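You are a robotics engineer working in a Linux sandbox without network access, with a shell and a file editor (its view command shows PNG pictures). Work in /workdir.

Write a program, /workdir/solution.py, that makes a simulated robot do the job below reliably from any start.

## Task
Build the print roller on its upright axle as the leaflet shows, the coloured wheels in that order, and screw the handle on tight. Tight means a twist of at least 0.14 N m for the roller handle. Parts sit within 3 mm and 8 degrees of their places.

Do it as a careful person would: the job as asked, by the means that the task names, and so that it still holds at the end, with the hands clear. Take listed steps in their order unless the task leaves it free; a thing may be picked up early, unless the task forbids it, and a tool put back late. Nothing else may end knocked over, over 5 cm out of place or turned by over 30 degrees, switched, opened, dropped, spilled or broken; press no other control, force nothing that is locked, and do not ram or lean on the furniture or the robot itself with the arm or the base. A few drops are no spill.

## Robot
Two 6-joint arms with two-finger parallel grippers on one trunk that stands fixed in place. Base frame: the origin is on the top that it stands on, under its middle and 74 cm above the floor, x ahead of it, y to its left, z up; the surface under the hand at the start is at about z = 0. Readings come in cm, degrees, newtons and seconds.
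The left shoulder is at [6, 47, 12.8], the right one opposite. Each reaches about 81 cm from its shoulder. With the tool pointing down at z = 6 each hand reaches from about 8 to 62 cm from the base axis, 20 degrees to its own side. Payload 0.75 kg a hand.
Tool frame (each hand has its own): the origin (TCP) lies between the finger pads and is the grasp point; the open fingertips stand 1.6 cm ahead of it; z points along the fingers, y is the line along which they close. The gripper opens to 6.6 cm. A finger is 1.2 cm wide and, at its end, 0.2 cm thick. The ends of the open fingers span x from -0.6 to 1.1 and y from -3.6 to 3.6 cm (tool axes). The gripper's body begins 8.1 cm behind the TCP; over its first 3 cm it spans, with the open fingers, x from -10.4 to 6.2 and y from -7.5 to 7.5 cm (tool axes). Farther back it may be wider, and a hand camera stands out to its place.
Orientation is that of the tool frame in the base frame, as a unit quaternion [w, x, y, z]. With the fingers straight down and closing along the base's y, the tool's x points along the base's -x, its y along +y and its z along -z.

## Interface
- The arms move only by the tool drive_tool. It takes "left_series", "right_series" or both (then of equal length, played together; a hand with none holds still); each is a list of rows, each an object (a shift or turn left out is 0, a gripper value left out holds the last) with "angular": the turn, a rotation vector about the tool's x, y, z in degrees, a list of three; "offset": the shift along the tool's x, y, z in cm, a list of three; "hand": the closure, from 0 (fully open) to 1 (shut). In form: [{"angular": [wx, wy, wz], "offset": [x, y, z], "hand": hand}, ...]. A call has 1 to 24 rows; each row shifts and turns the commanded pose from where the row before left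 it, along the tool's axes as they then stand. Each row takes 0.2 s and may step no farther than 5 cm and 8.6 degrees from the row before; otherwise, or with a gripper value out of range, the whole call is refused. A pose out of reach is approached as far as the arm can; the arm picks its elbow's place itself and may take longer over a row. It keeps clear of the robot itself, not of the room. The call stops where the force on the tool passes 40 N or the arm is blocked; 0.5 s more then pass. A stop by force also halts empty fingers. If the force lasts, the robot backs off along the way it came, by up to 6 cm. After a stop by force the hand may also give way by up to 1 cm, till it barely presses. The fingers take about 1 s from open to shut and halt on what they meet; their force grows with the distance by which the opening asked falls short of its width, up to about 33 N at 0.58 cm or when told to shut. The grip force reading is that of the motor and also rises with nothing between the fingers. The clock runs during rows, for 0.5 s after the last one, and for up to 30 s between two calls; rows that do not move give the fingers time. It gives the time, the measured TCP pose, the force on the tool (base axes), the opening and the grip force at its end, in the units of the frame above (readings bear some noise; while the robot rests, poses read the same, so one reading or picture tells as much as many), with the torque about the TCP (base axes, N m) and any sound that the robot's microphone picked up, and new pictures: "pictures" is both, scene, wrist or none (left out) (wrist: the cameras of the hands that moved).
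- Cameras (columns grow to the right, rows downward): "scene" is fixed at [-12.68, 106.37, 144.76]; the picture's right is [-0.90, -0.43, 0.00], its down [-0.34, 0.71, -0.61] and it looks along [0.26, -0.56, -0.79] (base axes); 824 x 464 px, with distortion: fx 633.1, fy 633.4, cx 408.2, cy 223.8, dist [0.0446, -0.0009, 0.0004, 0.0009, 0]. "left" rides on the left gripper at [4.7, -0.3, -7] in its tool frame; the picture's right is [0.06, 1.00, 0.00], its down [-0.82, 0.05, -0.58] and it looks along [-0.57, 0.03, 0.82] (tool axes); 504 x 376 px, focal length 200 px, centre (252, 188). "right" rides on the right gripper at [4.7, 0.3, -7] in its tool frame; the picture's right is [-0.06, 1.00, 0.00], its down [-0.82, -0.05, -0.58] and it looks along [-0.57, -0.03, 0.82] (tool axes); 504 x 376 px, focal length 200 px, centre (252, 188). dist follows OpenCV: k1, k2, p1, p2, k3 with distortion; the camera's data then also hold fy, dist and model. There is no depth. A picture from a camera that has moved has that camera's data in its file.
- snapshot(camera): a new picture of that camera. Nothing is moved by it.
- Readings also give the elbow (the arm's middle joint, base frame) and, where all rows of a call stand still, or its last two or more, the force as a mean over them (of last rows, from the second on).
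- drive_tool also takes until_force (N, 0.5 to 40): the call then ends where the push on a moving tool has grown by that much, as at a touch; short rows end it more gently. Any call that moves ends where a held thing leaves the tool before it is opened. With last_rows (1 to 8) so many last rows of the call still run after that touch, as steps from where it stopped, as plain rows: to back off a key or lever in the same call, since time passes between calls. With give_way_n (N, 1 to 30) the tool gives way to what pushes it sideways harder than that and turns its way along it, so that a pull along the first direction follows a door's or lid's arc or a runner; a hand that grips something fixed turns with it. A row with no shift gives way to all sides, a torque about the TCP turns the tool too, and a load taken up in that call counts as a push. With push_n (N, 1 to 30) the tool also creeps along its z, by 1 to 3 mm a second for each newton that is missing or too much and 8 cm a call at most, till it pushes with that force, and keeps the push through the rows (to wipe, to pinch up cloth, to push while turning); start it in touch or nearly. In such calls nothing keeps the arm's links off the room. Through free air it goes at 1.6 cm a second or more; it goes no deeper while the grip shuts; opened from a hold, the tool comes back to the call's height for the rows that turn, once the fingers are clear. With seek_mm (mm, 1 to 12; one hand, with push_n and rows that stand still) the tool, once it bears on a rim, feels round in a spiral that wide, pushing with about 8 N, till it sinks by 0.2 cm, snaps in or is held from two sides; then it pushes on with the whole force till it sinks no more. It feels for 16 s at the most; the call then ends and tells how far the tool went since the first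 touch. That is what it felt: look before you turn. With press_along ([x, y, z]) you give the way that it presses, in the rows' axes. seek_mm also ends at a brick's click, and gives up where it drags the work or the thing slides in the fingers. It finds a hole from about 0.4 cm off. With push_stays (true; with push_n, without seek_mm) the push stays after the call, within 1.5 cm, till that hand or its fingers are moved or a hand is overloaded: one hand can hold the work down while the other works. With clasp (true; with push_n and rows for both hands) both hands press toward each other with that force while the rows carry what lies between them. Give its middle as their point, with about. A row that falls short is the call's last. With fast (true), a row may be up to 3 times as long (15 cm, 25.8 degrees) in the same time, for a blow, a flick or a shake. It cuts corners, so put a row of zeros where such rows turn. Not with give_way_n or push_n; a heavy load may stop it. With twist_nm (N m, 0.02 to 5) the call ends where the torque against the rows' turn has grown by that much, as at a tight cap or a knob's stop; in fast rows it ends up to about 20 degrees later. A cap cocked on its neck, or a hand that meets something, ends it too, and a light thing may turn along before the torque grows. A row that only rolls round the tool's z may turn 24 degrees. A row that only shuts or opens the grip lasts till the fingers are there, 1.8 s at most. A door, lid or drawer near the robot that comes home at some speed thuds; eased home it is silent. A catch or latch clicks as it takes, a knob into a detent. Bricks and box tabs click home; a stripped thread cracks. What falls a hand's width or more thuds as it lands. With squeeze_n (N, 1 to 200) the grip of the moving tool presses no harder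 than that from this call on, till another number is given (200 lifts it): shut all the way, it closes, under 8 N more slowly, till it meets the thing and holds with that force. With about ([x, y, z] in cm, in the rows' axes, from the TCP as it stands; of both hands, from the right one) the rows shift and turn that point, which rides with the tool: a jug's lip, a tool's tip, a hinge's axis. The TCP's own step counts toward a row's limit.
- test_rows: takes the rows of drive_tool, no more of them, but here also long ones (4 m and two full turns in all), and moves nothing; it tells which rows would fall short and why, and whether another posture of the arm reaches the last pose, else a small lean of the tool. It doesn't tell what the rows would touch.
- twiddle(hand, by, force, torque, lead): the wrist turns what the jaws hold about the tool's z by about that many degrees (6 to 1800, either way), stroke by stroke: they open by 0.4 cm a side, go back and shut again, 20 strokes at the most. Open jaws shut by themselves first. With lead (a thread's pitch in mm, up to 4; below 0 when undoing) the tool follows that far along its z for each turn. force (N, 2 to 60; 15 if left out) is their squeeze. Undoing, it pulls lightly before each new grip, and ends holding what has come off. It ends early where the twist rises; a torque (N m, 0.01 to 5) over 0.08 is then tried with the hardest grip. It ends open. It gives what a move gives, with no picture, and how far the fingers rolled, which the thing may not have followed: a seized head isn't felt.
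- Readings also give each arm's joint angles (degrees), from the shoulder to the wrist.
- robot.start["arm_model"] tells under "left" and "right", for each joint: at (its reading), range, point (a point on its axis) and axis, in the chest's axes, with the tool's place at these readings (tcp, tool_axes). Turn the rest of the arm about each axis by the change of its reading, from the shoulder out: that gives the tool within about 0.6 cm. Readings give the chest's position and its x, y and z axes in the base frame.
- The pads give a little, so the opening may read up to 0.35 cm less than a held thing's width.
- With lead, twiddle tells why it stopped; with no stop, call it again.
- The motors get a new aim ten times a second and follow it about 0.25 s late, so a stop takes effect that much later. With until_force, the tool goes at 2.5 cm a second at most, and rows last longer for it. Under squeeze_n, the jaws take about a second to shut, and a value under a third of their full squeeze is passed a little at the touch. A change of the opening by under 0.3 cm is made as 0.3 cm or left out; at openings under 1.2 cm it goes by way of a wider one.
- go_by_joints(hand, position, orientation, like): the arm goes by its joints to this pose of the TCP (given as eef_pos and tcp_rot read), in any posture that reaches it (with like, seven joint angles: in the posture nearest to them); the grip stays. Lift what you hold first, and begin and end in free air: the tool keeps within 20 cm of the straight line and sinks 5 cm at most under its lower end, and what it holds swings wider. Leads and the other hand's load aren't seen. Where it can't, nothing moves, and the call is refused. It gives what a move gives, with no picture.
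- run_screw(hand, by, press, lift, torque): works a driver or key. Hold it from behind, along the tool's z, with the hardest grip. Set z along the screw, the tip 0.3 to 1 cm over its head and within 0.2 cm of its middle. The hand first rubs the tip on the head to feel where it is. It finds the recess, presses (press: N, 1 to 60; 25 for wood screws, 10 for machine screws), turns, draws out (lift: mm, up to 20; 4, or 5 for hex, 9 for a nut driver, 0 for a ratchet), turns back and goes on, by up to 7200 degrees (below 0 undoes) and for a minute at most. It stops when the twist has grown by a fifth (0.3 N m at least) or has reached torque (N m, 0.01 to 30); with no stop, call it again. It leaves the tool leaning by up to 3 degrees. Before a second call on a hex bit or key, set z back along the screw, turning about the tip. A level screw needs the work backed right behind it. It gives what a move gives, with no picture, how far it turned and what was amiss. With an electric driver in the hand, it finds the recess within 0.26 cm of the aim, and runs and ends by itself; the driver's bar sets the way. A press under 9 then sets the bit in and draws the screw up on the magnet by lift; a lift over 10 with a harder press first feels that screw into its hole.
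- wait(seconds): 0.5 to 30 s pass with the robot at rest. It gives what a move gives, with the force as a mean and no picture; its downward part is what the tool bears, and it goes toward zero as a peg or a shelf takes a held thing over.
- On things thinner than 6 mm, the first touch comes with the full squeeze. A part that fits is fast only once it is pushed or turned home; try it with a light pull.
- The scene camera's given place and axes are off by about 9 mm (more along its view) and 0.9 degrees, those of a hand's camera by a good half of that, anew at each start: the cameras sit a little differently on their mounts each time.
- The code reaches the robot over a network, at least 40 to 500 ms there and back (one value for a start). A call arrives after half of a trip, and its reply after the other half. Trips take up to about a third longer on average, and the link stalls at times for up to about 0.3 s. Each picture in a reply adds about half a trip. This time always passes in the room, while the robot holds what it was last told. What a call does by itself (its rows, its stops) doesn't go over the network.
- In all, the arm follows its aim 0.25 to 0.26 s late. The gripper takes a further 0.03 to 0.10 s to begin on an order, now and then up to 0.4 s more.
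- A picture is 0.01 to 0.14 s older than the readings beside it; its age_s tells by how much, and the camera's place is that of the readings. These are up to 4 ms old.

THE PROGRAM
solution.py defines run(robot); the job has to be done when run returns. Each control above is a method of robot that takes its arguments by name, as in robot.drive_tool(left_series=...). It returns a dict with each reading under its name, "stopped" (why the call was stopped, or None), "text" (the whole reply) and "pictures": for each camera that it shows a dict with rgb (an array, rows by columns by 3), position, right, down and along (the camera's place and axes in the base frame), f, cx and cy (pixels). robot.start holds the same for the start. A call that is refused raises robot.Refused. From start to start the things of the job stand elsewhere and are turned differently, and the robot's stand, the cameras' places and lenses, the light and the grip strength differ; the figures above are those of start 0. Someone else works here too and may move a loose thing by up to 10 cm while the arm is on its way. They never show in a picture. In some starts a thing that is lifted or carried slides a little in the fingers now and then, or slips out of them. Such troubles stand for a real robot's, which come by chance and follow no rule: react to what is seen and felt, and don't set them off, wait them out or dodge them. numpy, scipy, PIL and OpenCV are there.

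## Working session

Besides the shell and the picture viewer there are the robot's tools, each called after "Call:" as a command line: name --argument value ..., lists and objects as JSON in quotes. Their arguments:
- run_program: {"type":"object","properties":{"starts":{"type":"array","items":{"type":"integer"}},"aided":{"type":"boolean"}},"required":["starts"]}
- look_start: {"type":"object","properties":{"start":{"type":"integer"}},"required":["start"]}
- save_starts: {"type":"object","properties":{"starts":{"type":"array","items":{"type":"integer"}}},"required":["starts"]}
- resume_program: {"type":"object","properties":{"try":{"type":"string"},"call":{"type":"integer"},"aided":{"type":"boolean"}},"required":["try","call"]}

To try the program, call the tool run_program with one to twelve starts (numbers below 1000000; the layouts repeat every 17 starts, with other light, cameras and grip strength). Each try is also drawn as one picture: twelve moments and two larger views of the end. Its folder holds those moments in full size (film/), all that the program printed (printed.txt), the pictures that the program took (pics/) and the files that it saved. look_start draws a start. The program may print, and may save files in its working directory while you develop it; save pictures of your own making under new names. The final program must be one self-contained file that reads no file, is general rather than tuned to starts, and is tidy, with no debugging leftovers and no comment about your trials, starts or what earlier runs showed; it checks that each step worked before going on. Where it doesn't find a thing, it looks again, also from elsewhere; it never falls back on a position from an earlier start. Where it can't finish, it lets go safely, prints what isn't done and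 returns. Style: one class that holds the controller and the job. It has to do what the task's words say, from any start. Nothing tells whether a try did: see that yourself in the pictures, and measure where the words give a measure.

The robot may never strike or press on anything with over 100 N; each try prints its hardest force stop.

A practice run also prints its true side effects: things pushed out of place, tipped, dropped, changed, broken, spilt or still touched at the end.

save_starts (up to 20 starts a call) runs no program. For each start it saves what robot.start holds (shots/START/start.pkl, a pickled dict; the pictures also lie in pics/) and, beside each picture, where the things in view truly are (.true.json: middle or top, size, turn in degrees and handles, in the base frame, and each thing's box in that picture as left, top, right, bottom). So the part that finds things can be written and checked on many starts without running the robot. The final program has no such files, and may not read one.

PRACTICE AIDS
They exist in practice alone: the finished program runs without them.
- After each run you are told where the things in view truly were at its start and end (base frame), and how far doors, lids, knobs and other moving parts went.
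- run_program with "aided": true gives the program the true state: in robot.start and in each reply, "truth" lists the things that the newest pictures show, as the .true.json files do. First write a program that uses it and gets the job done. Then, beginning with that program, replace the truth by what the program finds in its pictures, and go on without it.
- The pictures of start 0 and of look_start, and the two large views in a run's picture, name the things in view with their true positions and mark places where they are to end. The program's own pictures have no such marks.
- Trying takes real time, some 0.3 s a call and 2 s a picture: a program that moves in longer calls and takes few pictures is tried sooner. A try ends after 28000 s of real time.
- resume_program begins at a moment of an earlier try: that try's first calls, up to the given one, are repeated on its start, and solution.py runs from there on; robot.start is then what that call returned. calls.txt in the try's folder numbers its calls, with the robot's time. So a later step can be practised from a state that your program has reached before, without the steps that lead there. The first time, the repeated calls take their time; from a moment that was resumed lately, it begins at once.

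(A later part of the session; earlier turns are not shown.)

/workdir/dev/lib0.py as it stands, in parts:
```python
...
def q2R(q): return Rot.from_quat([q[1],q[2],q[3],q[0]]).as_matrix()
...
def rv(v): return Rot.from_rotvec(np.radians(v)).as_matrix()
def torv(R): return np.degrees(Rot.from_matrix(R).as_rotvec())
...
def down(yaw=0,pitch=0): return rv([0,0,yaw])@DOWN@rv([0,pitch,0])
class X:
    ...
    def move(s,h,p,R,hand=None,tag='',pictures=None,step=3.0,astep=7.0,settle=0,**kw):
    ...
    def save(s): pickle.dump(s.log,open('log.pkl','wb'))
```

View /tmp/a.png

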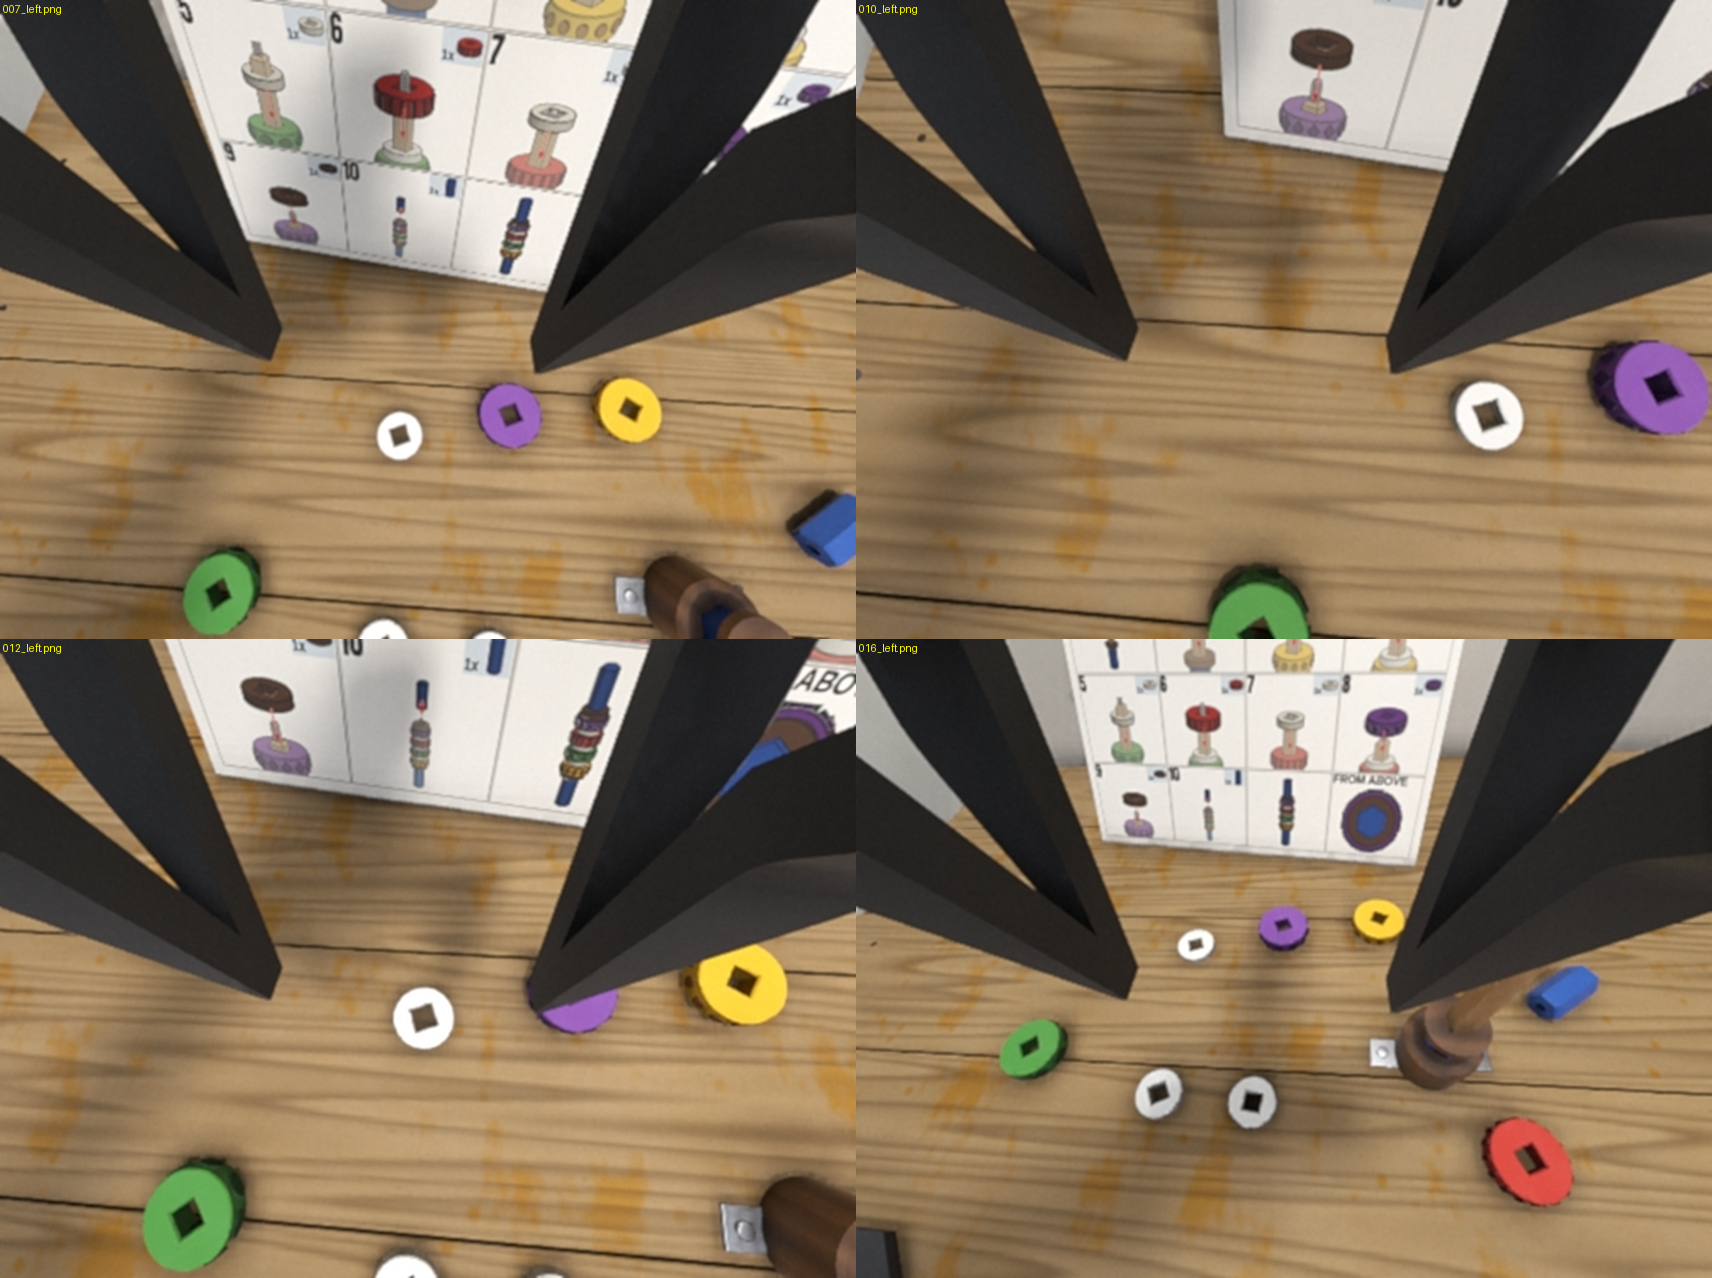

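View /tmp/b.png

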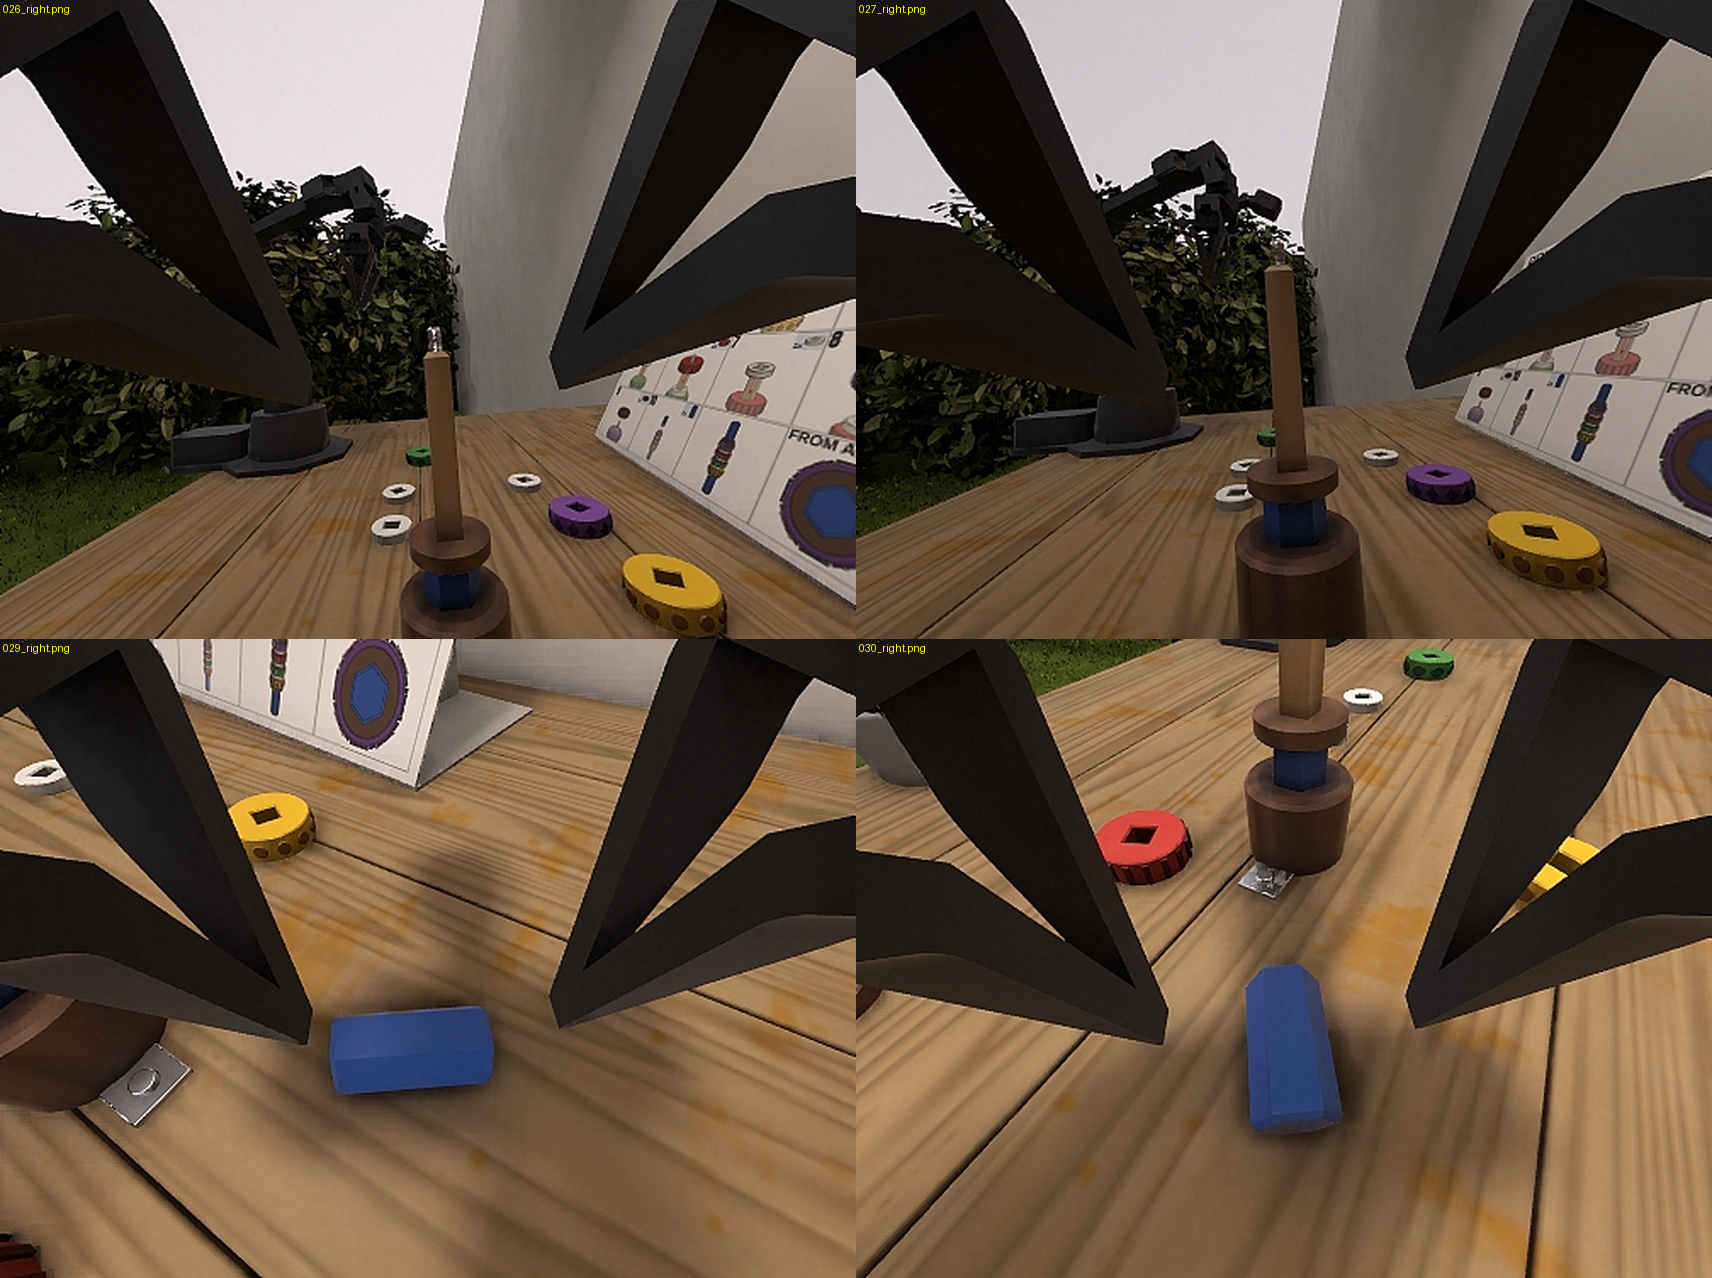

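```bash
cd /workdir/dev; cat > kin.py <<'EOF'
from lib0 import *
IDX=[0,1,3,4,5,6]
class Kin:
    def __init__(s,start,h):
        m=start['arm_model'][h]
        c=np.array(start['chest position']);A=np.array(start['chest axes']).T
        s.q0=np.array(m['at'])[IDX]; s.pt=np.array(m['point'])[IDX]@A.T+c
        ax=np.array(m['axis'])[IDX]@A.T; s.ax=ax/np.linalg.norm(ax,axis=1)[:,None]
        s.p0=A@np.array(m['tcp'])+c; s.R0=Rot.from_matrix(A@np.array(m['tool_axes']).T).as_matrix()
    def fk(s,q,jac=False):
        R=np.eye(3);t=np.zeros(3);axs=[];pts=[]
        for a,p,d in zip(s.ax,s.pt,np.array(q)-s.q0):
            axs.append(R@a);pts.append(R@p+t)
            Ri=rv(a*d); t=t+R@(p-Ri@p); R=R@Ri
        P=R@s.p0+t
        if jac:
            J=np.array([np.r_[np.cross(a,P-p)*np.pi/180,a] for a,p in zip(axs,pts)]).T
            return P,R@s.R0,J
        return P,R@s.R0
    def ik(s,p,R,q):
        q=np.array(q,float)
        for _ in range(30):
            P,Rr,J=s.fk(q,True); e=np.r_[p-P,torv(R@Rr.T)]
            if np.abs(e).max()<1e-5:break
            d=np.linalg.solve(J.T@J+1e-6*np.eye(6),J.T@e); q+=d*min(1,20/np.abs(d).max())
        return q
EOF
python3 -c "
from kin import *
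L=pickle.load(open('../runs/002_start0/log.pkl','rb'))
for h in ('left','right'):
  k=Kin(L[0],h)
  for o in L:
    if h+'_eef_pos' not in o: continue
    if h=='right' and o['tag'] in('leaf','up','axle','wheel','spacer'): continue
    if h=='left' and o['tag'] in('side','back','handle','disc','still'): continue
    q=np.array(o[h+'_joint angles'])[IDX]; p,R=k.fk(q)
    s=''
    if 'cmd' in o and h=='right':
        qc=k.ik(*o['cmd'][h],q); s=str(q-qc)
    print(h,o['tag'],q,p-o[h+'_eef_pos'],torv(R@q2R(o[h+'_tcp_rot']).T),s)
    if h in o.get('pictures',{}):
        c=o['pictures'][h];Rm=q2R(o[h+'_tcp_rot'])
        print('      cam',Rm.T@(c['position']-o[h+'_eef_pos']),Rm.T@c['right'],Rm.T@c['along'],c['f'],c['age_s'])
"

```

```text
left start [ 37.1  -4.9  75.7   0.1 109.7  37.1] [ 0.031 -0.034 -0.002] [ 0.002 -0.055  0.018] 
      cam [ 4.767 -0.301 -7.153] [0.059 0.998 0.001] [-0.574  0.033  0.818] 199.6 0.098
left park [ 37.1  -4.9  75.8   0.1 109.7  37.1] [ 0.017 -0.013 -0.042] [0.063 0.139 0.133] 
left leaf [ 27.   36.2  35.7  11.  120.9  31.8] [ 0.017 -0.001 -0.074] [0.068 0.118 0.007] 
      cam [ 4.786 -0.335 -7.136] [0.06  0.998 0.   ] [-0.574  0.034  0.818] 199.6 0.114
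left leaf [ 27.   36.4  35.2  11.  120.8  31.9] [ 0.035 -0.015 -0.034] [ 0.007 -0.118 -0.011] 
      cam [ 4.79  -0.341 -7.098] [0.058 0.998 0.001] [-0.575  0.033  0.817] 199.6 0.105
left leaf [ 28.5  37.7  33.1  11.5 120.5  33.8] [ 0.03  -0.013 -0.017] [-0.002 -0.066  0.022] 
      cam [ 4.804 -0.324 -7.109] [0.059 0.998 0.001] [-0.574  0.033  0.818] 199.6 0.086
left leaf [11.  23.1 78.4  4.4 99.5 10.9] [-0.001 -0.04  -0.033] [-0.011  0.081 -0.087] 
      cam [ 4.798 -0.311 -7.121] [0.059 0.998 0.001] [-0.574  0.033  0.818] 199.6 0.084
left leaf [ 27.3  26.9  69.3   9.3 101.   27.6] [ 0.022  0.011 -0.045] [-0.014  0.138 -0.043] 
      cam [ 4.78  -0.297 -7.128] [0.058 0.998 0.002] [-0.573  0.032  0.819] 199.6 0.107
left up [ 38.7   2.8  76.7   0.2 100.8  38.5] [ 0.008 -0.046 -0.018] [-0.076 -0.039  0.043] 
left axle [ 60.3   6.1  71.2  -0.5 102.   59.9] [ 0.03  -0.012 -0.003] [-0.018 -0.023  0.102] 
      cam [ 4.759 -0.281 -7.136] [0.061 0.998 0.001] [-0.574  0.035  0.818] 199.6 0.105
left axle [60.5  6.2 81.2 -0.5 92.8 60. ] [ 0.004 -0.001 -0.016] [-0.034  0.07  -0.083] 
      cam [ 4.721 -0.282 -7.12 ] [0.06  0.998 0.001] [-0.573  0.034  0.819] 199.6 0.096
left axle [55.6  9.1 76.4 -0.6 93.8 55.4] [ 0.067 -0.007 -0.021] [-0.006 -0.027  0.008] 
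      cam [ 4.736 -0.308 -7.106] [0.06  0.998 0.   ] [-0.573  0.034  0.819] 199.6 0.086
left axle [ 68.5   1.7  89.2 -28.3  79.5  71.1] [-0.036 -0.017 -0.013] [-0.027  0.038  0.001] 
      cam [ 4.728 -0.305 -7.139] [0.06  0.998 0.001] [-0.574  0.034  0.818] 199.6 0.085
left up [ 33.5 -27.  111.   -0.1  95.4  33.4] [ 0.016 -0.036 -0.019] [-0.013 -0.034  0.075] 
left wheel [ -4.1 -30.8 141.7   1.   67.9  -4.6] [-0.031 -0.002 -0.048] [-0.026  0.061  0.028] 
      cam [ 4.77  -0.309 -7.133] [0.06  0.998 0.002] [-0.574  0.033  0.818] 199.6 0.085
left wheel [ -4.4 -25.9 147.    1.2  57.6  -5.1] [ 0.032 -0.032 -0.022] [ 0.017 -0.052 -0.021] 
      cam [ 4.77  -0.303 -7.123] [0.059 0.998 0.001] [-0.574  0.033  0.818] 199.6 0.092
left spacer [ 35.9 -24.3 146.8   0.3  56.7  35.9] [ 0.013  0.015 -0.037] [ 0.021  0.02  -0.02 ] 
      cam [ 4.74  -0.296 -7.155] [0.059 0.998 0.001] [-0.574  0.033  0.818] 199.6 0.108
left up [ 23.5 -36.1 114.1   0.4 102.   23.6] [ 0.003 -0.007 -0.033] [-0.123 -0.009 -0.047] 
right start [ 62.1  34.6  29.5   0.1 116.7  62. ] [ 0.002 -0.007  0.008] [ 0.014 -0.044 -0.022] 
      cam [ 4.655  0.325 -7.007] [-0.06   0.998  0.001] [-0.575 -0.036  0.817] 199.6 0.106
right park [ 49.3 -11.4  89.    0.2 102.3  49.6] [-0.008 -0.017 -0.024] [-0.034 -0.068 -0.08 ] [ 0.102  0.182  0.14   0.166 -0.44   0.447]
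right still [ 49.2 -11.4  89.1   0.2 102.3  49.5] [ 0.035  0.012 -0.015] [ 0.005 -0.003 -0.08 ] [ 0.002  0.182  0.24   0.166 -0.44   0.347]
right still [ 49.2 -11.5  89.2   0.2 102.4  49.5] [-0.013 -0.044 -0.005] [-0.071 -0.053 -0.08 ] [ 0.002  0.082  0.34   0.166 -0.34   0.347]
right still [ 49.2 -11.5  89.2   0.2 102.4  49.5] [-0.003 -0.024 -0.005] [-0.071 -0.053 -0.08 ] [ 0.002  0.082  0.34   0.166 -0.34   0.347]
right side [  41.1    1.4  119.2   78.2   41.7 -104.3] [-0.021 -0.012 -0.025] [ 0.001 -0.01  -0.03 ] [ 0.123 -1.384  0.953 -0.007 -0.181  0.052]
      cam [ 4.69   0.25  -6.995] [-0.06   0.998  0.001] [-0.574 -0.035  0.818] 199.6 0.082
right side [  43.2    9.7  119.1   89.7   39.4 -117.6] [-0.022  0.018 -0.032] [-0.011  0.089  0.08 ] [-0.288 -0.928 -0.008  0.087  0.495 -0.214]
      cam [ 4.704  0.228 -6.984] [-0.06   0.998 -0.001] [-0.573 -0.033  0.819] 199.6 0.092
right back [ 47.    0.6  94.1   0.5  84.3 -13.2] [ 0.004 -0.019 -0.03 ] [-0.048  0.06   0.003] [-0.221 -1.249  0.976  0.513 -0.761 -0.371]
right handle [50.4 29.6 78.5  0.3 71.7 16.1] [ 0.022 -0.01   0.031] [ 0.027 -0.037 -0.034] [-0.421 -1.172  0.736  0.29   0.203 -0.667]
      cam [ 4.664  0.292 -7.037] [-0.06   0.998  0.002] [-0.574 -0.036  0.818] 199.6 0.087
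right handle [ 50.8  30.2  77.9   0.2  71.7 -73.2] [-0.037 -0.001 -0.03 ] [-0.049  0.117  0.092] [-0.032 -0.572  0.135  0.251  0.233  0.003]
      cam [ 4.721  0.203 -7.023] [-0.059  0.998 -0.001] [-0.573 -0.033  0.819] 199.6 0.106
right disc [ 68.8   1.8 118.4  -0.3  60.6   8.7] [ 0.001 -0.017 -0.003] [-0.041  0.078 -0.06 ] [-0.164  0.871 -0.026 -0.303 -0.079 -0.211]
      cam [ 4.656  0.258 -7.04 ] [-0.06   0.998  0.   ] [-0.572 -0.035  0.819] 199.6 0.083
right disc [ 68.9   4.1 121.8  -0.3  52.9   8.8] [-0.026 -0.001 -0.032] [-0.006  0.033  0.069] [-0.064 -1.177 -0.11  -0.303  0.052 -0.111]
      cam [ 4.656  0.239 -7.016] [-0.059  0.998  0.   ] [-0.574 -0.034  0.818] 199.6 0.113
```

```bash
cd /workdir/runs/002_start0; python3 -c "
from PIL import Image
a=Image.open('pics/026_right.png').rotate(180).crop((215,180,315,376)).resize((500,980),Image.LANCZOS)
b=Image.open('pics/027_right.png').rotate(180).crop((210,130,310,326)).resize((500,980),Image.LANCZOS)
c=Image.open('pics/033_right.png').rotate(180).crop((190,185,310,305)).resize((600,600),Image.LANCZOS)
d=Image.open('pics/007_left.png').rotate(180).crop((444,280,504,340)).resize((380,380),Image.LANCZOS)
M=Image.new('RGB',(1600,980));M.paste(a,(0,0));M.paste(b,(500,0));M.paste(c,(1000,0));M.paste(d,(1000,600));M.save('/tmp/a.png')"
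```

```text
(no output)
```

View /tmp/a.png

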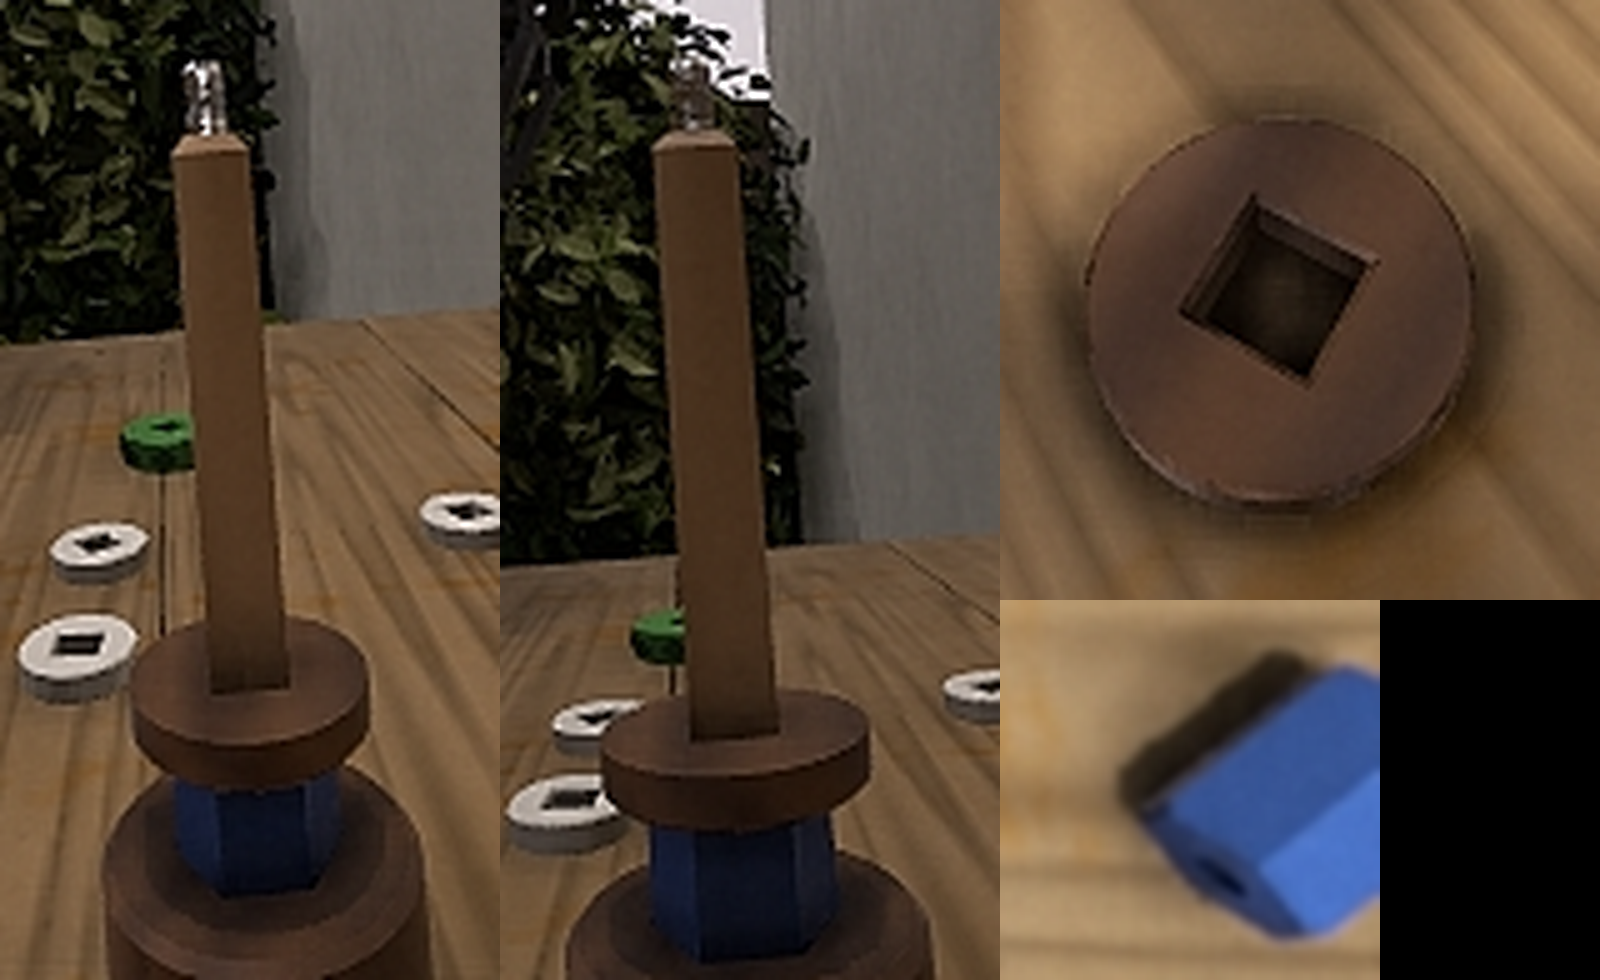

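```bash
cd /workdir/dev; python3 -c "
from kin import *
L=pickle.load(open('../runs/002_start0/log.pkl','rb'))
k=Kin(L[0],'left')
print('r  z: j2 j3 j5')
for z in (1,10,19,22,26,30):
  s=''
  q=np.array([0,0,90,0,90,0.])
  for r in (12,16,20,25,30,40,50,55,58,61,64,66):
    q=k.ik(np.array([6+r,47,z]),down(),np.array([0,r-35,140-r*1.3,0,90,0.]))
    e=np.linalg.norm(k.fk(q)[0]-[6+r,47,z])
    s+=f'| {r}: {q[1]:.0f} {q[2]:.0f} {q[4]:.0f}'+('!' if e>.1 else '')
  print(z,s)
import json
for s in range(17):
    d=json.load(open(f'../shots/{s}/pics/000_scene.true.json'))
    print(s,' '.join(f\"{t['name'][:8]}:{np.hypot(t['centre'][0]-6,t['centre'][1]-47):.0f}/{np.hypot(t['centre'][0]-6,t['centre'][1]+47):.0f}\" for t in d['things'][:10] if t['name']!='leaflet'))
"

```

```text
r  z: j2 j3 j5
1 | 12: -29 164 46| 16: -19 157 43| 20: -11 149 42| 25: -3 140 43| 30: 5 129 45| 40: 20 107 53| 50: 37 78 66| 55: 47 58 75| 58: 56 41 83| 61: 80 -8 107!| 64: 66 23 91!| 66: 69 17 94!
10 | 12: -45 151 74| 16: -34 146 69| 20: -25 140 65| 25: -15 131 64| 30: -5 122 64| 40: 12 99 69| 50: 31 70 79| 55: 44 47 89| 58: 59 18 103| 61: 58 21 101!| 64: 61 17 102!| 66: 63 14 103!
19 | 12: -47 134 93| 16: -38 130 88| 20: -30 125 85| 25: -20 118 82| 30: -11 109 82| 40: 8 87 85| 50: 30 54 96| 55: 62 -7 125!| 58: 48 25 108!| 61: 51 21 108!| 64: 54 17 109!| 66: 56 14 110!
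22 | 12: -47 128 98| 16: -38 125 94| 20: -30 120 91| 25: -21 112 88| 30: -11 104 87| 40: 8 82 91| 50: 32 46 103| 55: 42 29 109!| 58: 45 25 110!| 61: 48 21 111!| 64: 51 17 112!| 66: 53 14 112!
26 | 12: -45 120 105| 16: -37 116 101| 20: -30 112 98| 25: -20 105 96| 30: -11 96 95| 40: 8 73 98| 50: 37 27 116| 55: 39 29 112!| 58: 42 25 113!| 61: 46 21 114!| 64: 49 17 114!| 66: 51 14 115!
30 | 12: -43 111 112| 16: -35 107 108| 20: -28 103 105| 25: -19 96 103| 30: -10 87 103| 40: 10 63 107| 50: 50 -5 135!| 55: 36 28 115!| 58: 40 25 116!| 61: 43 21 116!| 64: 46 17 117!| 66: 48 14 117!
0 dot prin:56/66 spacer:42/81 leaf pri:25/88 spacer:36/68 bar prin:52/48 spacer:30/75 diamond :49/74 end disc:65/33 roller h:64/49 roller a:51/56
1 dot prin:61/38 spacer:24/74 leaf pri:45/54 spacer:34/64 bar prin:63/56 spacer:50/73 diamond :39/87 end disc:78/47 roller h:70/43 roller a:46/60
2 dot prin:53/41 spacer:42/71 leaf pri:45/52 spacer:22/78 bar prin:74/36 spacer:40/96 diamond :30/78 end disc:62/48 roller h:52/67 roller a:46/60
3 dot prin:36/59 spacer:36/80 leaf pri:16/78 spacer:27/78 bar prin:54/46 spacer:47/71 diamond :41/69 end disc:52/62 roller h:76/28 roller a:44/59
4 dot prin:77/27 spacer:24/75 leaf pri:37/66 spacer:53/69 bar prin:42/53 spacer:26/82 diamond :58/49 end disc:70/34 roller h:53/46 roller a:44/59
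5 dot prin:34/69 spacer:25/99 leaf pri:49/61 spacer:18/77 bar prin:57/45 spacer:25/92 diamond :43/52 end disc:78/17 roller h:72/51 roller a:42/57
6 dot prin:60/36 spacer:54/62 leaf pri:41/68 spacer:43/83 bar prin:35/63 spacer:29/96 diamond :48/72 end disc:70/31 roller h:63/52 roller a:55/51
7 dot prin:38/62 spacer:30/71 leaf pri:42/111 spacer:33/77 bar prin:50/55 spacer:18/100 diamond :49/66 end disc:70/57 roller h:73/40 roller a:42/65
8 dot prin:70/51 spacer:29/71 leaf pri:39/57 spacer:26/86 bar prin:60/48 spacer:34/72 diamond :53/61 end disc:58/36 roller h:59/40 roller a:48/54
9 dot prin:81/41 spacer:28/89 leaf pri:30/77 spacer:16/92 bar prin:59/50 spacer:18/99 diamond :37/80 end disc:57/42 roller h:55/65 roller a:44/59
10 dot prin:48/60 spacer:33/66 leaf pri:30/81 spacer:53/71 bar prin:64/39 spacer:43/75 diamond :62/55 end disc:59/37 roller h:67/46 roller a:55/51
11 dot prin:47/52 spacer:33/61 leaf pri:58/53 spacer:33/71 bar prin:71/42 spacer:45/59 diamond :53/42 end disc:81/14 roller h:62/32 roller a:58/45
12 dot prin:52/49 spacer:66/49 leaf pri:28/68 spacer:53/65 bar prin:74/43 spacer:34/80 diamond :65/33 end disc:62/56 roller h:72/27 roller a:64/43
13 dot prin:72/23 spacer:50/52 leaf pri:51/63 spacer:44/71 bar prin:42/53 spacer:36/96 diamond :34/76 end disc:71/39 roller h:62/66 roller a:46/60
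14 dot prin:83/52 spacer:44/67 leaf pri:52/45 spacer:25/76 bar prin:70/24 spacer:39/63 diamond :63/59 end disc:76/25 roller h:73/39 roller a:55/51
15 dot prin:54/43 spacer:40/82 leaf pri:37/66 spacer:21/92 bar prin:78/31 spacer:58/61 diamond :30/84 end disc:42/56 roller h:62/54 roller a:51/56
16 dot prin:84/38 leaf pri:38/81 spacer:40/62 bar prin:55/43 spacer:23/89 diamond :60/50 end disc:37/70 roller h:86/54 roller a:46/60
```

```bash
cd /workdir/dev; sed -i 's/^from lib0 import \*$/from lib0 import * #strip/' kin.py; cat >> kin.py <<'EOF'
SH={'left':np.array([6,47.]),'right':np.array([6,-47.])}
def radial(h,p): d=np.array(p[:2])-SH[h]; return np.degrees(np.arctan2(d[1],d[0]))
class Y(X):
    """moves by (position, yaw, pitch) with unwrapped yaw"""
    def __init__(s,robot):
        super().__init__(robot); s.k={h:Kin(robot.start,h) for h in SH}; s.yp={h:(0.,0.) for h in SH}
    def q(s,h): return np.array(s.last[h+'_joint angles'])[IDX]
    def ok(s,h,p,yaw,pitch):
        q=s.k[h].ik(np.array(p,float),down(yaw,pitch),s.seed(h,p,yaw))
        return np.linalg.norm(s.k[h].fk(q)[0]-p)<.01 and q[2]>30 and q[2]<165 and 10<q[4]<114 and abs(q[5])<170 and abs(q[3])<170,q
    def seed(s,h,p,yaw):
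        a=radial(h,p); sg=-1 if h=='left' else 1; r=np.linalg.norm(np.array(p[:2])-SH[h])
        return [sg*a,r-40,150-1.4*r,0,80,sg*(a-yaw)]
    def go(s,h,p,yaw,pitch=0,**kw):
        good,q=s.ok(h,p,yaw,pitch)
        if not good: print('skip',h,p,yaw,pitch,q); return None
        y0,p0=s.yp[h]; P0=s.cmd[h][0]; n=int(abs(yaw-y0)//120)+1
        for i in range(1,n):
            s.move(h,P0+(np.array(p)-P0)*i/n,down(y0+(yaw-y0)*i/n,p0+(pitch-p0)*i/n),tag='via')
        s.yp[h]=(yaw,pitch)
        o=s.move(h,p,down(yaw,pitch),**kw)
        ex=[l for l in o['text'].split('\n') if not l.startswith(('right_','chest','left_','time_s')) and 'allow a turn' not in l]
        if ex: print('   TEXT',ex)
        return o
EOF
cat > mk.sh <<'EOF'
#!/bin/bash
cd /workdir/dev; cat "$@" | grep -v '#strip' > ../solution.py
EOF
chmod +x mk.sh
python3 -c "
from kin import *
print(down(0,20)[:,2], down(0,-20)[:,2])"
cat > e2.py <<'EOF'
def run(robot):
    x=Y(robot); rng=np.random.default_rng(0)
    T=robot.start['truth']; ax=np.array([t for t in T if t['name']=='roller axle'][0]['centre'][:2])
    try:
        x.go('right',[22,-35,26],30,0,tag='park')
        for h in ('left','right'):
            sg=1 if h=='left' else -1
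            n=0
            while n<22:
                p=[rng.uniform(15,38),sg*rng.uniform(-5,32),rng.uniform(21,25)]
                yaw=radial(h,p)+rng.uniform(-70,70); pitch=rng.uniform(-25,15)
                if not x.ok(h,p,yaw,pitch)[0]: continue
                R=down(yaw,pitch); c=p+R@[4.7,0,-7]; d=R@[-.574,0,.818]
                vis=[t for t in T if t['name']!='leaflet' and (np.array(t['centre'])-c)@d/np.linalg.norm(np.array(t['centre'])-c)>.78]
                if len(vis)<5: continue
                n+=1
                x.go(h,p,yaw,pitch,tag='view',pictures='wrist',settle=3)
            a=radial(h,ax)
            for dy,pitch,back,z in ((0,-30,0,23),(0,-30,0,20.5),(30,-30,0,21),(-30,-30,0,21),(0,-20,3,21),(0,0,3,21),(0,-45,0,21)):
                u=np.array([np.cos(np.radians(a+dy)),np.sin(np.radians(a+dy))])
                x.go(h,[*(ax-back*u),z+.5],a+dy,pitch,tag='axle',pictures='wrist',settle=3)
            x.go(h,[22,sg*35,26],-30*sg,0,tag='park')
    finally:
        x.save()
EOF
./mk.sh lib0.py kin.py e2.py
```

```text
[-0.342  0.    -0.94 ] [ 0.342  0.    -0.94 ]
```

Call:
run_program --starts '[0,8]' --aided true

```text
start 0: the program ran to its end; ended at 176 s after 60 calls; force stops 0; side effects: none; picture: runs/003_start0/film.png
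truly, at the start (base frame, cm): dot print wheel middle [44.9, 6.3, 0.8], turned 152.0 degrees; spacer middle [41.6, 25.5, 0.5], turned -69.0 degrees; leaf print wheel middle [29.6, 38.0, 0.8], turned -53.0 degrees; spacer middle [26.3, 17.6, 0.5], turned 174.0 degrees; bar print wheel middle [23.6, -2.3, 0.8], turned -66.0 degrees; spacer middle [26.6, 25.5, 0.5], turned -61.0 degrees; diamond print wheel middle [43.8, 16.3, 0.8], turned -66.0 degrees; end disc middle [17.7, -16.6, 0.5], turned 27.0 degrees; roller handle middle [36.9, -9.1, 1.3], turned -56.0 degrees; roller axle middle [31.0, 3.0, 9.6], turned -90.0 degrees; leaflet middle [66.2, 20.8, 13.3], turned -97.0 degrees
truly, at the end (base frame, cm): dot print wheel middle [44.9, 6.3, 0.8], turned 152.0 degrees; spacer middle [41.6, 25.5, 0.5], turned -69.0 degrees; leaf print wheel middle [29.6, 38.0, 0.8], turned -53.0 degrees; spacer middle [26.3, 17.6, 0.5], turned 174.0 degrees; bar print wheel middle [23.6, -2.3, 0.8], turned -66.0 degrees; spacer middle [26.6, 25.5, 0.5], turned -61.0 degrees; diamond print wheel middle [43.8, 16.3, 0.8], turned -66.0 degrees; end disc middle [17.7, -16.6, 0.5], turned 27.0 degrees; roller handle middle [36.9, -9.1, 1.3], turned -56.0 degrees; roller axle middle [31.0, 3.0, 9.6], turned -90.0 degrees
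 0.03] w 6.6 j [71.1, 6.4, 0.0, 80.6, -0.5, 92.0, 8.5]
view right t 146.7 cmd [ 17.929 -21.867  22.12 ] err [-0.019  0.237 -0.24 ] rot err [-0.22  -0.332  0.359] F [1.2, 3.2, 2.1] T [-0.03, 0.02, 0.0] w 6.6 j [60.8, -10.1, 0.0, 103.6, 5.7, 94.0, 39.2]
view right t 149.1 cmd [ 27.981 -12.926  24.595] err [-0.431 -0.204  0.255] rot err [ 0.675 -0.559  0.424] F [-2.4, -3.3, -2.5] T [0.1, -0.03, -0.03] w 6.6 j [56.4, 9.0, 0.0, 74.7, 2.3, 97.0, 56.9]
view right t 152.1 cmd [22.544 -1.49  23.699] err [-0.104 -0.28   0.371] rot err [ 0.151 -0.567 -0.249] F [-0.8, -3.4, -1.5] T [-0.09, 0.04, 0.0] w 6.6 j [72.0, 16.9, 0.0, 65.8, -4.8, 86.0, 21.3]
view right t 155.1 cmd [ 15.279 -21.381  23.867] err [ 0.121  0.361 -0.237] rot err [ 0.023 -0.408  0.111] F [0.9, 3.9, 0.5] T [0.07, -0.06, 0.01] w 6.6 j [70.2, -16.1, 0.0, 105.5, -0.2, 90.0, -20.4]
view right t 158.5 cmd [36.246 -0.624 23.36 ] err [-0.356  0.054  0.41 ] rot err [ 0.386 -0.817  0.244] F [-4.5, -5.9, -3.6] T [0.08, -0.12, -0.03] w 6.6 j [53.8, 29.3, 0.0, 48.3, 9.5, 84.9, -30.3]
axle right t 160.7 cmd [31.   3.  23.5] err [ 0.25  0.25 -1.36] rot err [-1.336  0.283  0.146] F [2.6, 4.0, 0.8] T [-0.06, 0.08, 0.02] w 6.6 j [63.4, 21.8, 0.0, 65.8, -0.3, 63.7, -0.1]
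axle right t 162.2 cmd [31.  3. 21.] err [ 0.22  0.17 -1.32] rot err [-1.336  0.283  0.146] F [3.0, 6.2, 1.3] T [-0.1, 0.07, 0.01] w 6.6 j [63.4, 21.6, 0.0, 70.9, -0.3, 58.8, -0.1]
axle right t 164.6 cmd [31.   3.  21.5] err [-0.1  -0.13  0.41] rot err [ 0.298 -0.752 -0.281] F [-3.8, -4.8, -1.8] T [0.05, -0.09, -0.07] w 6.6 j [57.6, 22.9, 0.0, 65.1, 17.9, 67.3, -39.1]
axle right t 167.8 cmd [31.   3.  21.5] err [ 0.05 -0.25  0.49] rot err [ 0.316 -0.677  0.286] F [-2.0, -5.7, -1.7] T [0.05, 0.02, 0.03] w 6.6 j [69.4, 22.8, 0.0, 65.3, -18.9, 67.4, 39.1]
axle right t 170.2 cmd [29.658  0.317 21.5  ] err [ 0.072  0.193 -1.35 ] rot err [-0.984  0.156  0.154] F [1.9, 3.6, -0.1] T [0.03, 0.0, -0.02] w 6.6 j [63.6, 21.7, 0.0, 67.3, -0.3, 72.1, -0.1]
skip right [np.float64(29.658359213500127), np.float64(0.3167184270002523), 21.5] 63.43494882292201 0 [ 63.447  43.833  24.299  -0.002 111.903  -0.041]
axle right t 172.3 cmd [31.   3.  21.5] err [ 0.09  0.23 -1.17] rot err [-1.309  0.112  0.114] F [1.9, 5.1, 1.0] T [-0.08, 0.07, 0.02] w 6.6 j [63.6, 13.7, 0.0, 87.4, -0.6, 35.1, 0.1]
park right t 175.9 cmd [ 22 -35  26] err [ 0.29  0.12 -0.16] rot err [ 1.033 -0.316  0.128] F [3.2, 2.5, 2.3] T [0.09, -0.07, 0.01] w 6.6 j [36.0, -29.8, 0.0, 112.1, 0.6, 96.9, 5.9]

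start 8: the program ran to its end; ended at 169 s after 62 calls; force stops 0; side effects: none; picture: runs/003_start8/film.png
truly, at the start (base frame, cm): dot print wheel middle [43.5, -11.8, 0.8], turned 6.0 degrees; spacer middle [20.3, 22.3, 0.5], turned -97.0 degrees; leaf print wheel middle [15.7, 9.3, 0.8], turned -12.0 degrees; spacer middle [29.8, 35.7, 0.5], turned -49.0 degrees; bar print wheel middle [33.0, -6.8, 0.8], turned -94.0 degrees; spacer middle [28.5, 21.3, 0.5], turned 68.0 degrees; diamond print wheel middle [37.8, 4.6, 0.8], turned 91.0 degrees; end disc middle [8.1, -10.6, 0.5], turned -141.0 degrees; roller handle middle [22.0, -10.0, 1.3], turned 62.0 degrees; roller axle middle [26.0, 3.0, 9.6], turned -90.0 degrees; leaflet middle [55.7, 28.6, 13.3], turned -82.0 degrees
truly, at the end (base frame, cm): dot print wheel middle [43.5, -11.8, 0.8], turned 6.0 degrees; spacer middle [20.3, 22.3, 0.5], turned -97.0 degrees; leaf print wheel middle [15.7, 9.3, 0.8], turned -12.0 degrees; spacer middle [29.8, 35.7, 0.5], turned -49.0 degrees; bar print wheel middle [33.0, -6.8, 0.8], turned -94.0 degrees; spacer middle [28.5, 21.3, 0.5], turned 68.0 degrees; diamond print wheel middle [37.8, 4.6, 0.8], turned 91.0 degrees; end disc middle [8.1, -10.6, 0.5], turned -141.0 degrees; roller handle middle [22.0, -10.0, 1.3], turned 62.0 degrees; leaflet middle [55.7, 28.6, 13.3], turned -82.0 degrees; roller axle middle [26.0, 3.0, 9.6], turned -90.0 degrees
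, 86.5, 21.3]
view right t 136.0 cmd [ 15.279 -21.381  23.867] err [ 0.161  0.431 -0.347] rot err [-0.544 -0.49  -0.376] F [2.4, 3.2, 1.1] T [0.11, -0.07, -0.01] w 6.6 j [70.4, -15.6, 0.0, 105.3, -0.5, 90.2, -19.8]
view right t 139.2 cmd [36.246 -0.624 23.36 ] err [-0.046 -0.126  0.24 ] rot err [-0.082 -0.579 -0.052] F [-3.8, -5.6, -3.3] T [0.12, -0.07, 0.0] w 6.6 j [53.5, 29.7, 0.0, 47.7, 9.4, 85.4, -30.4]
view right t 142.3 cmd [ 22.19  -21.489  24.604] err [ 0.11   0.199 -0.324] rot err [-0.186 -0.196  0.146] F [1.3, 2.8, 1.1] T [0.1, -0.02, 0.02] w 6.6 j [62.3, -19.4, 0.0, 108.5, -7.3, 77.3, 27.4]
view right t 145.6 cmd [25.398 -9.602 21.929] err [-0.028 -0.168  0.281] rot err [ 0.396 -0.822 -0.434] F [-1.9, -3.2, -2.1] T [0.1, -0.05, -0.03] w 6.6 j [63.0, 11.8, 0.0, 75.8, -1.0, 92.3, -34.1]
view right t 148.9 cmd [15.934 -2.179 24.78 ] err [ 0.156 -0.121  0.12 ] rot err [-0.083 -0.79  -0.229] F [-1.2, -5.6, -3.3] T [0.13, -0.05, 0.0] w 6.6 j [74.8, 27.3, 0.0, 47.3, 6.1, 111.6, 46.7]
axle right t 151.8 cmd [26.   3.  23.5] err [ 0.02  0.28 -1.61] rot err [-1.955  0.169 -0.119] F [1.7, 4.2, 0.8] T [-0.09, 0.01, 0.03] w 6.6 j [68.5, 17.6, 0.0, 72.6, -0.8, 61.8, 0.5]
axle right t 153.2 cmd [26.  3. 21.] err [ 0.01  0.2  -1.36] rot err [-1.8    0.139 -0.111] F [2.2, 5.2, 1.4] T [-0.13, -0.01, 0.0] w 6.6 j [68.5, 17.5, 0.0, 77.1, -0.7, 57.2, 0.4]
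axle right t 155.5 cmd [26.   3.  21.5] err [ 0.   -0.17  0.17] rot err [-0.382 -0.675 -0.144] F [-2.5, -3.0, -1.4] T [-0.1, 0.01, 0.02] w 6.6 j [62.1, 18.9, 0.0, 71.5, 17.9, 65.8, -40.1]
axle right t 158.6 cmd [26.   3.  21.5] err [ 0.06 -0.17  0.16] rot err [-0.003 -0.309  0.083] F [-0.6, -5.1, -2.1] T [0.09, -0.02, 0.03] w 6.6 j [74.5, 18.7, 0.0, 72.0, -19.3, 65.4, 40.4]
axle right t 160.8 cmd [24.886  0.215 21.5  ] err [ 0.114  0.325 -1.46 ] rot err [-1.547 -0.198 -0.308] F [1.5, 4.1, -0.5] T [0.06, -0.06, 0.04] w 6.6 j [68.6, 17.7, 0.0, 73.4, -1.0, 70.2, 0.6]
axle right t 162.7 cmd [24.886  0.215 21.5  ] err [-0.016 -0.045  0.28 ] rot err [ 0.229 -0.952 -0.31 ] F [-2.9, -6.8, -2.6] T [0.06, 0.0, -0.02] w 6.6 j [68.5, 33.6, 0.0, 42.4, -0.8, 103.6, 0.4]
axle right t 165.4 cmd [26.   3.  21.5] err [ 0.08  0.21 -1.44] rot err [-1.62   0.196  0.138] F [2.2, 3.5, 0.4] T [-0.09, 0.06, 0.03] w 6.6 j [68.3, 10.1, 0.0, 92.8, -0.8, 33.7, 0.4]
park right t 168.6 cmd [ 22 -35  26] err [ 0.11  0.35 -0.03] rot err [ 0.561 -0.324  0.128] F [2.3, 0.9, 1.1] T [0.07, -0.08, 0.0] w 6.6 j [37.3, -29.6, 0.0, 111.7, 0.2, 97.3, 7.2]
```

```bash
cd /workdir/dev; python3 -c "
import pickle,cv2,numpy as np
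ims=[]
for r in ('003_start0','003_start8'):
  L=pickle.load(open(f'../runs/{r}/log.pkl','rb'))
  A=[(h,o) for o in L for h in ('left','right') if o['tag']=='axle' and h in o.get('pictures',{})]
  print(len(A))
  for i in (1,2,4,5,8,12):
    h,o=A[i]; im=o['pictures'][h]['rgb'][::-1,::-1][110:376,152:352]
    ims.append(cv2.resize(im,None,fx=2,fy=2,interpolation=cv2.INTER_CUBIC))
M=np.vstack([np.hstack(ims[i:i+4]) for i in (0,4,8)])
cv2.imwrite('/tmp/a.png',M[...,::-1])
"
```

```text
13
14
```

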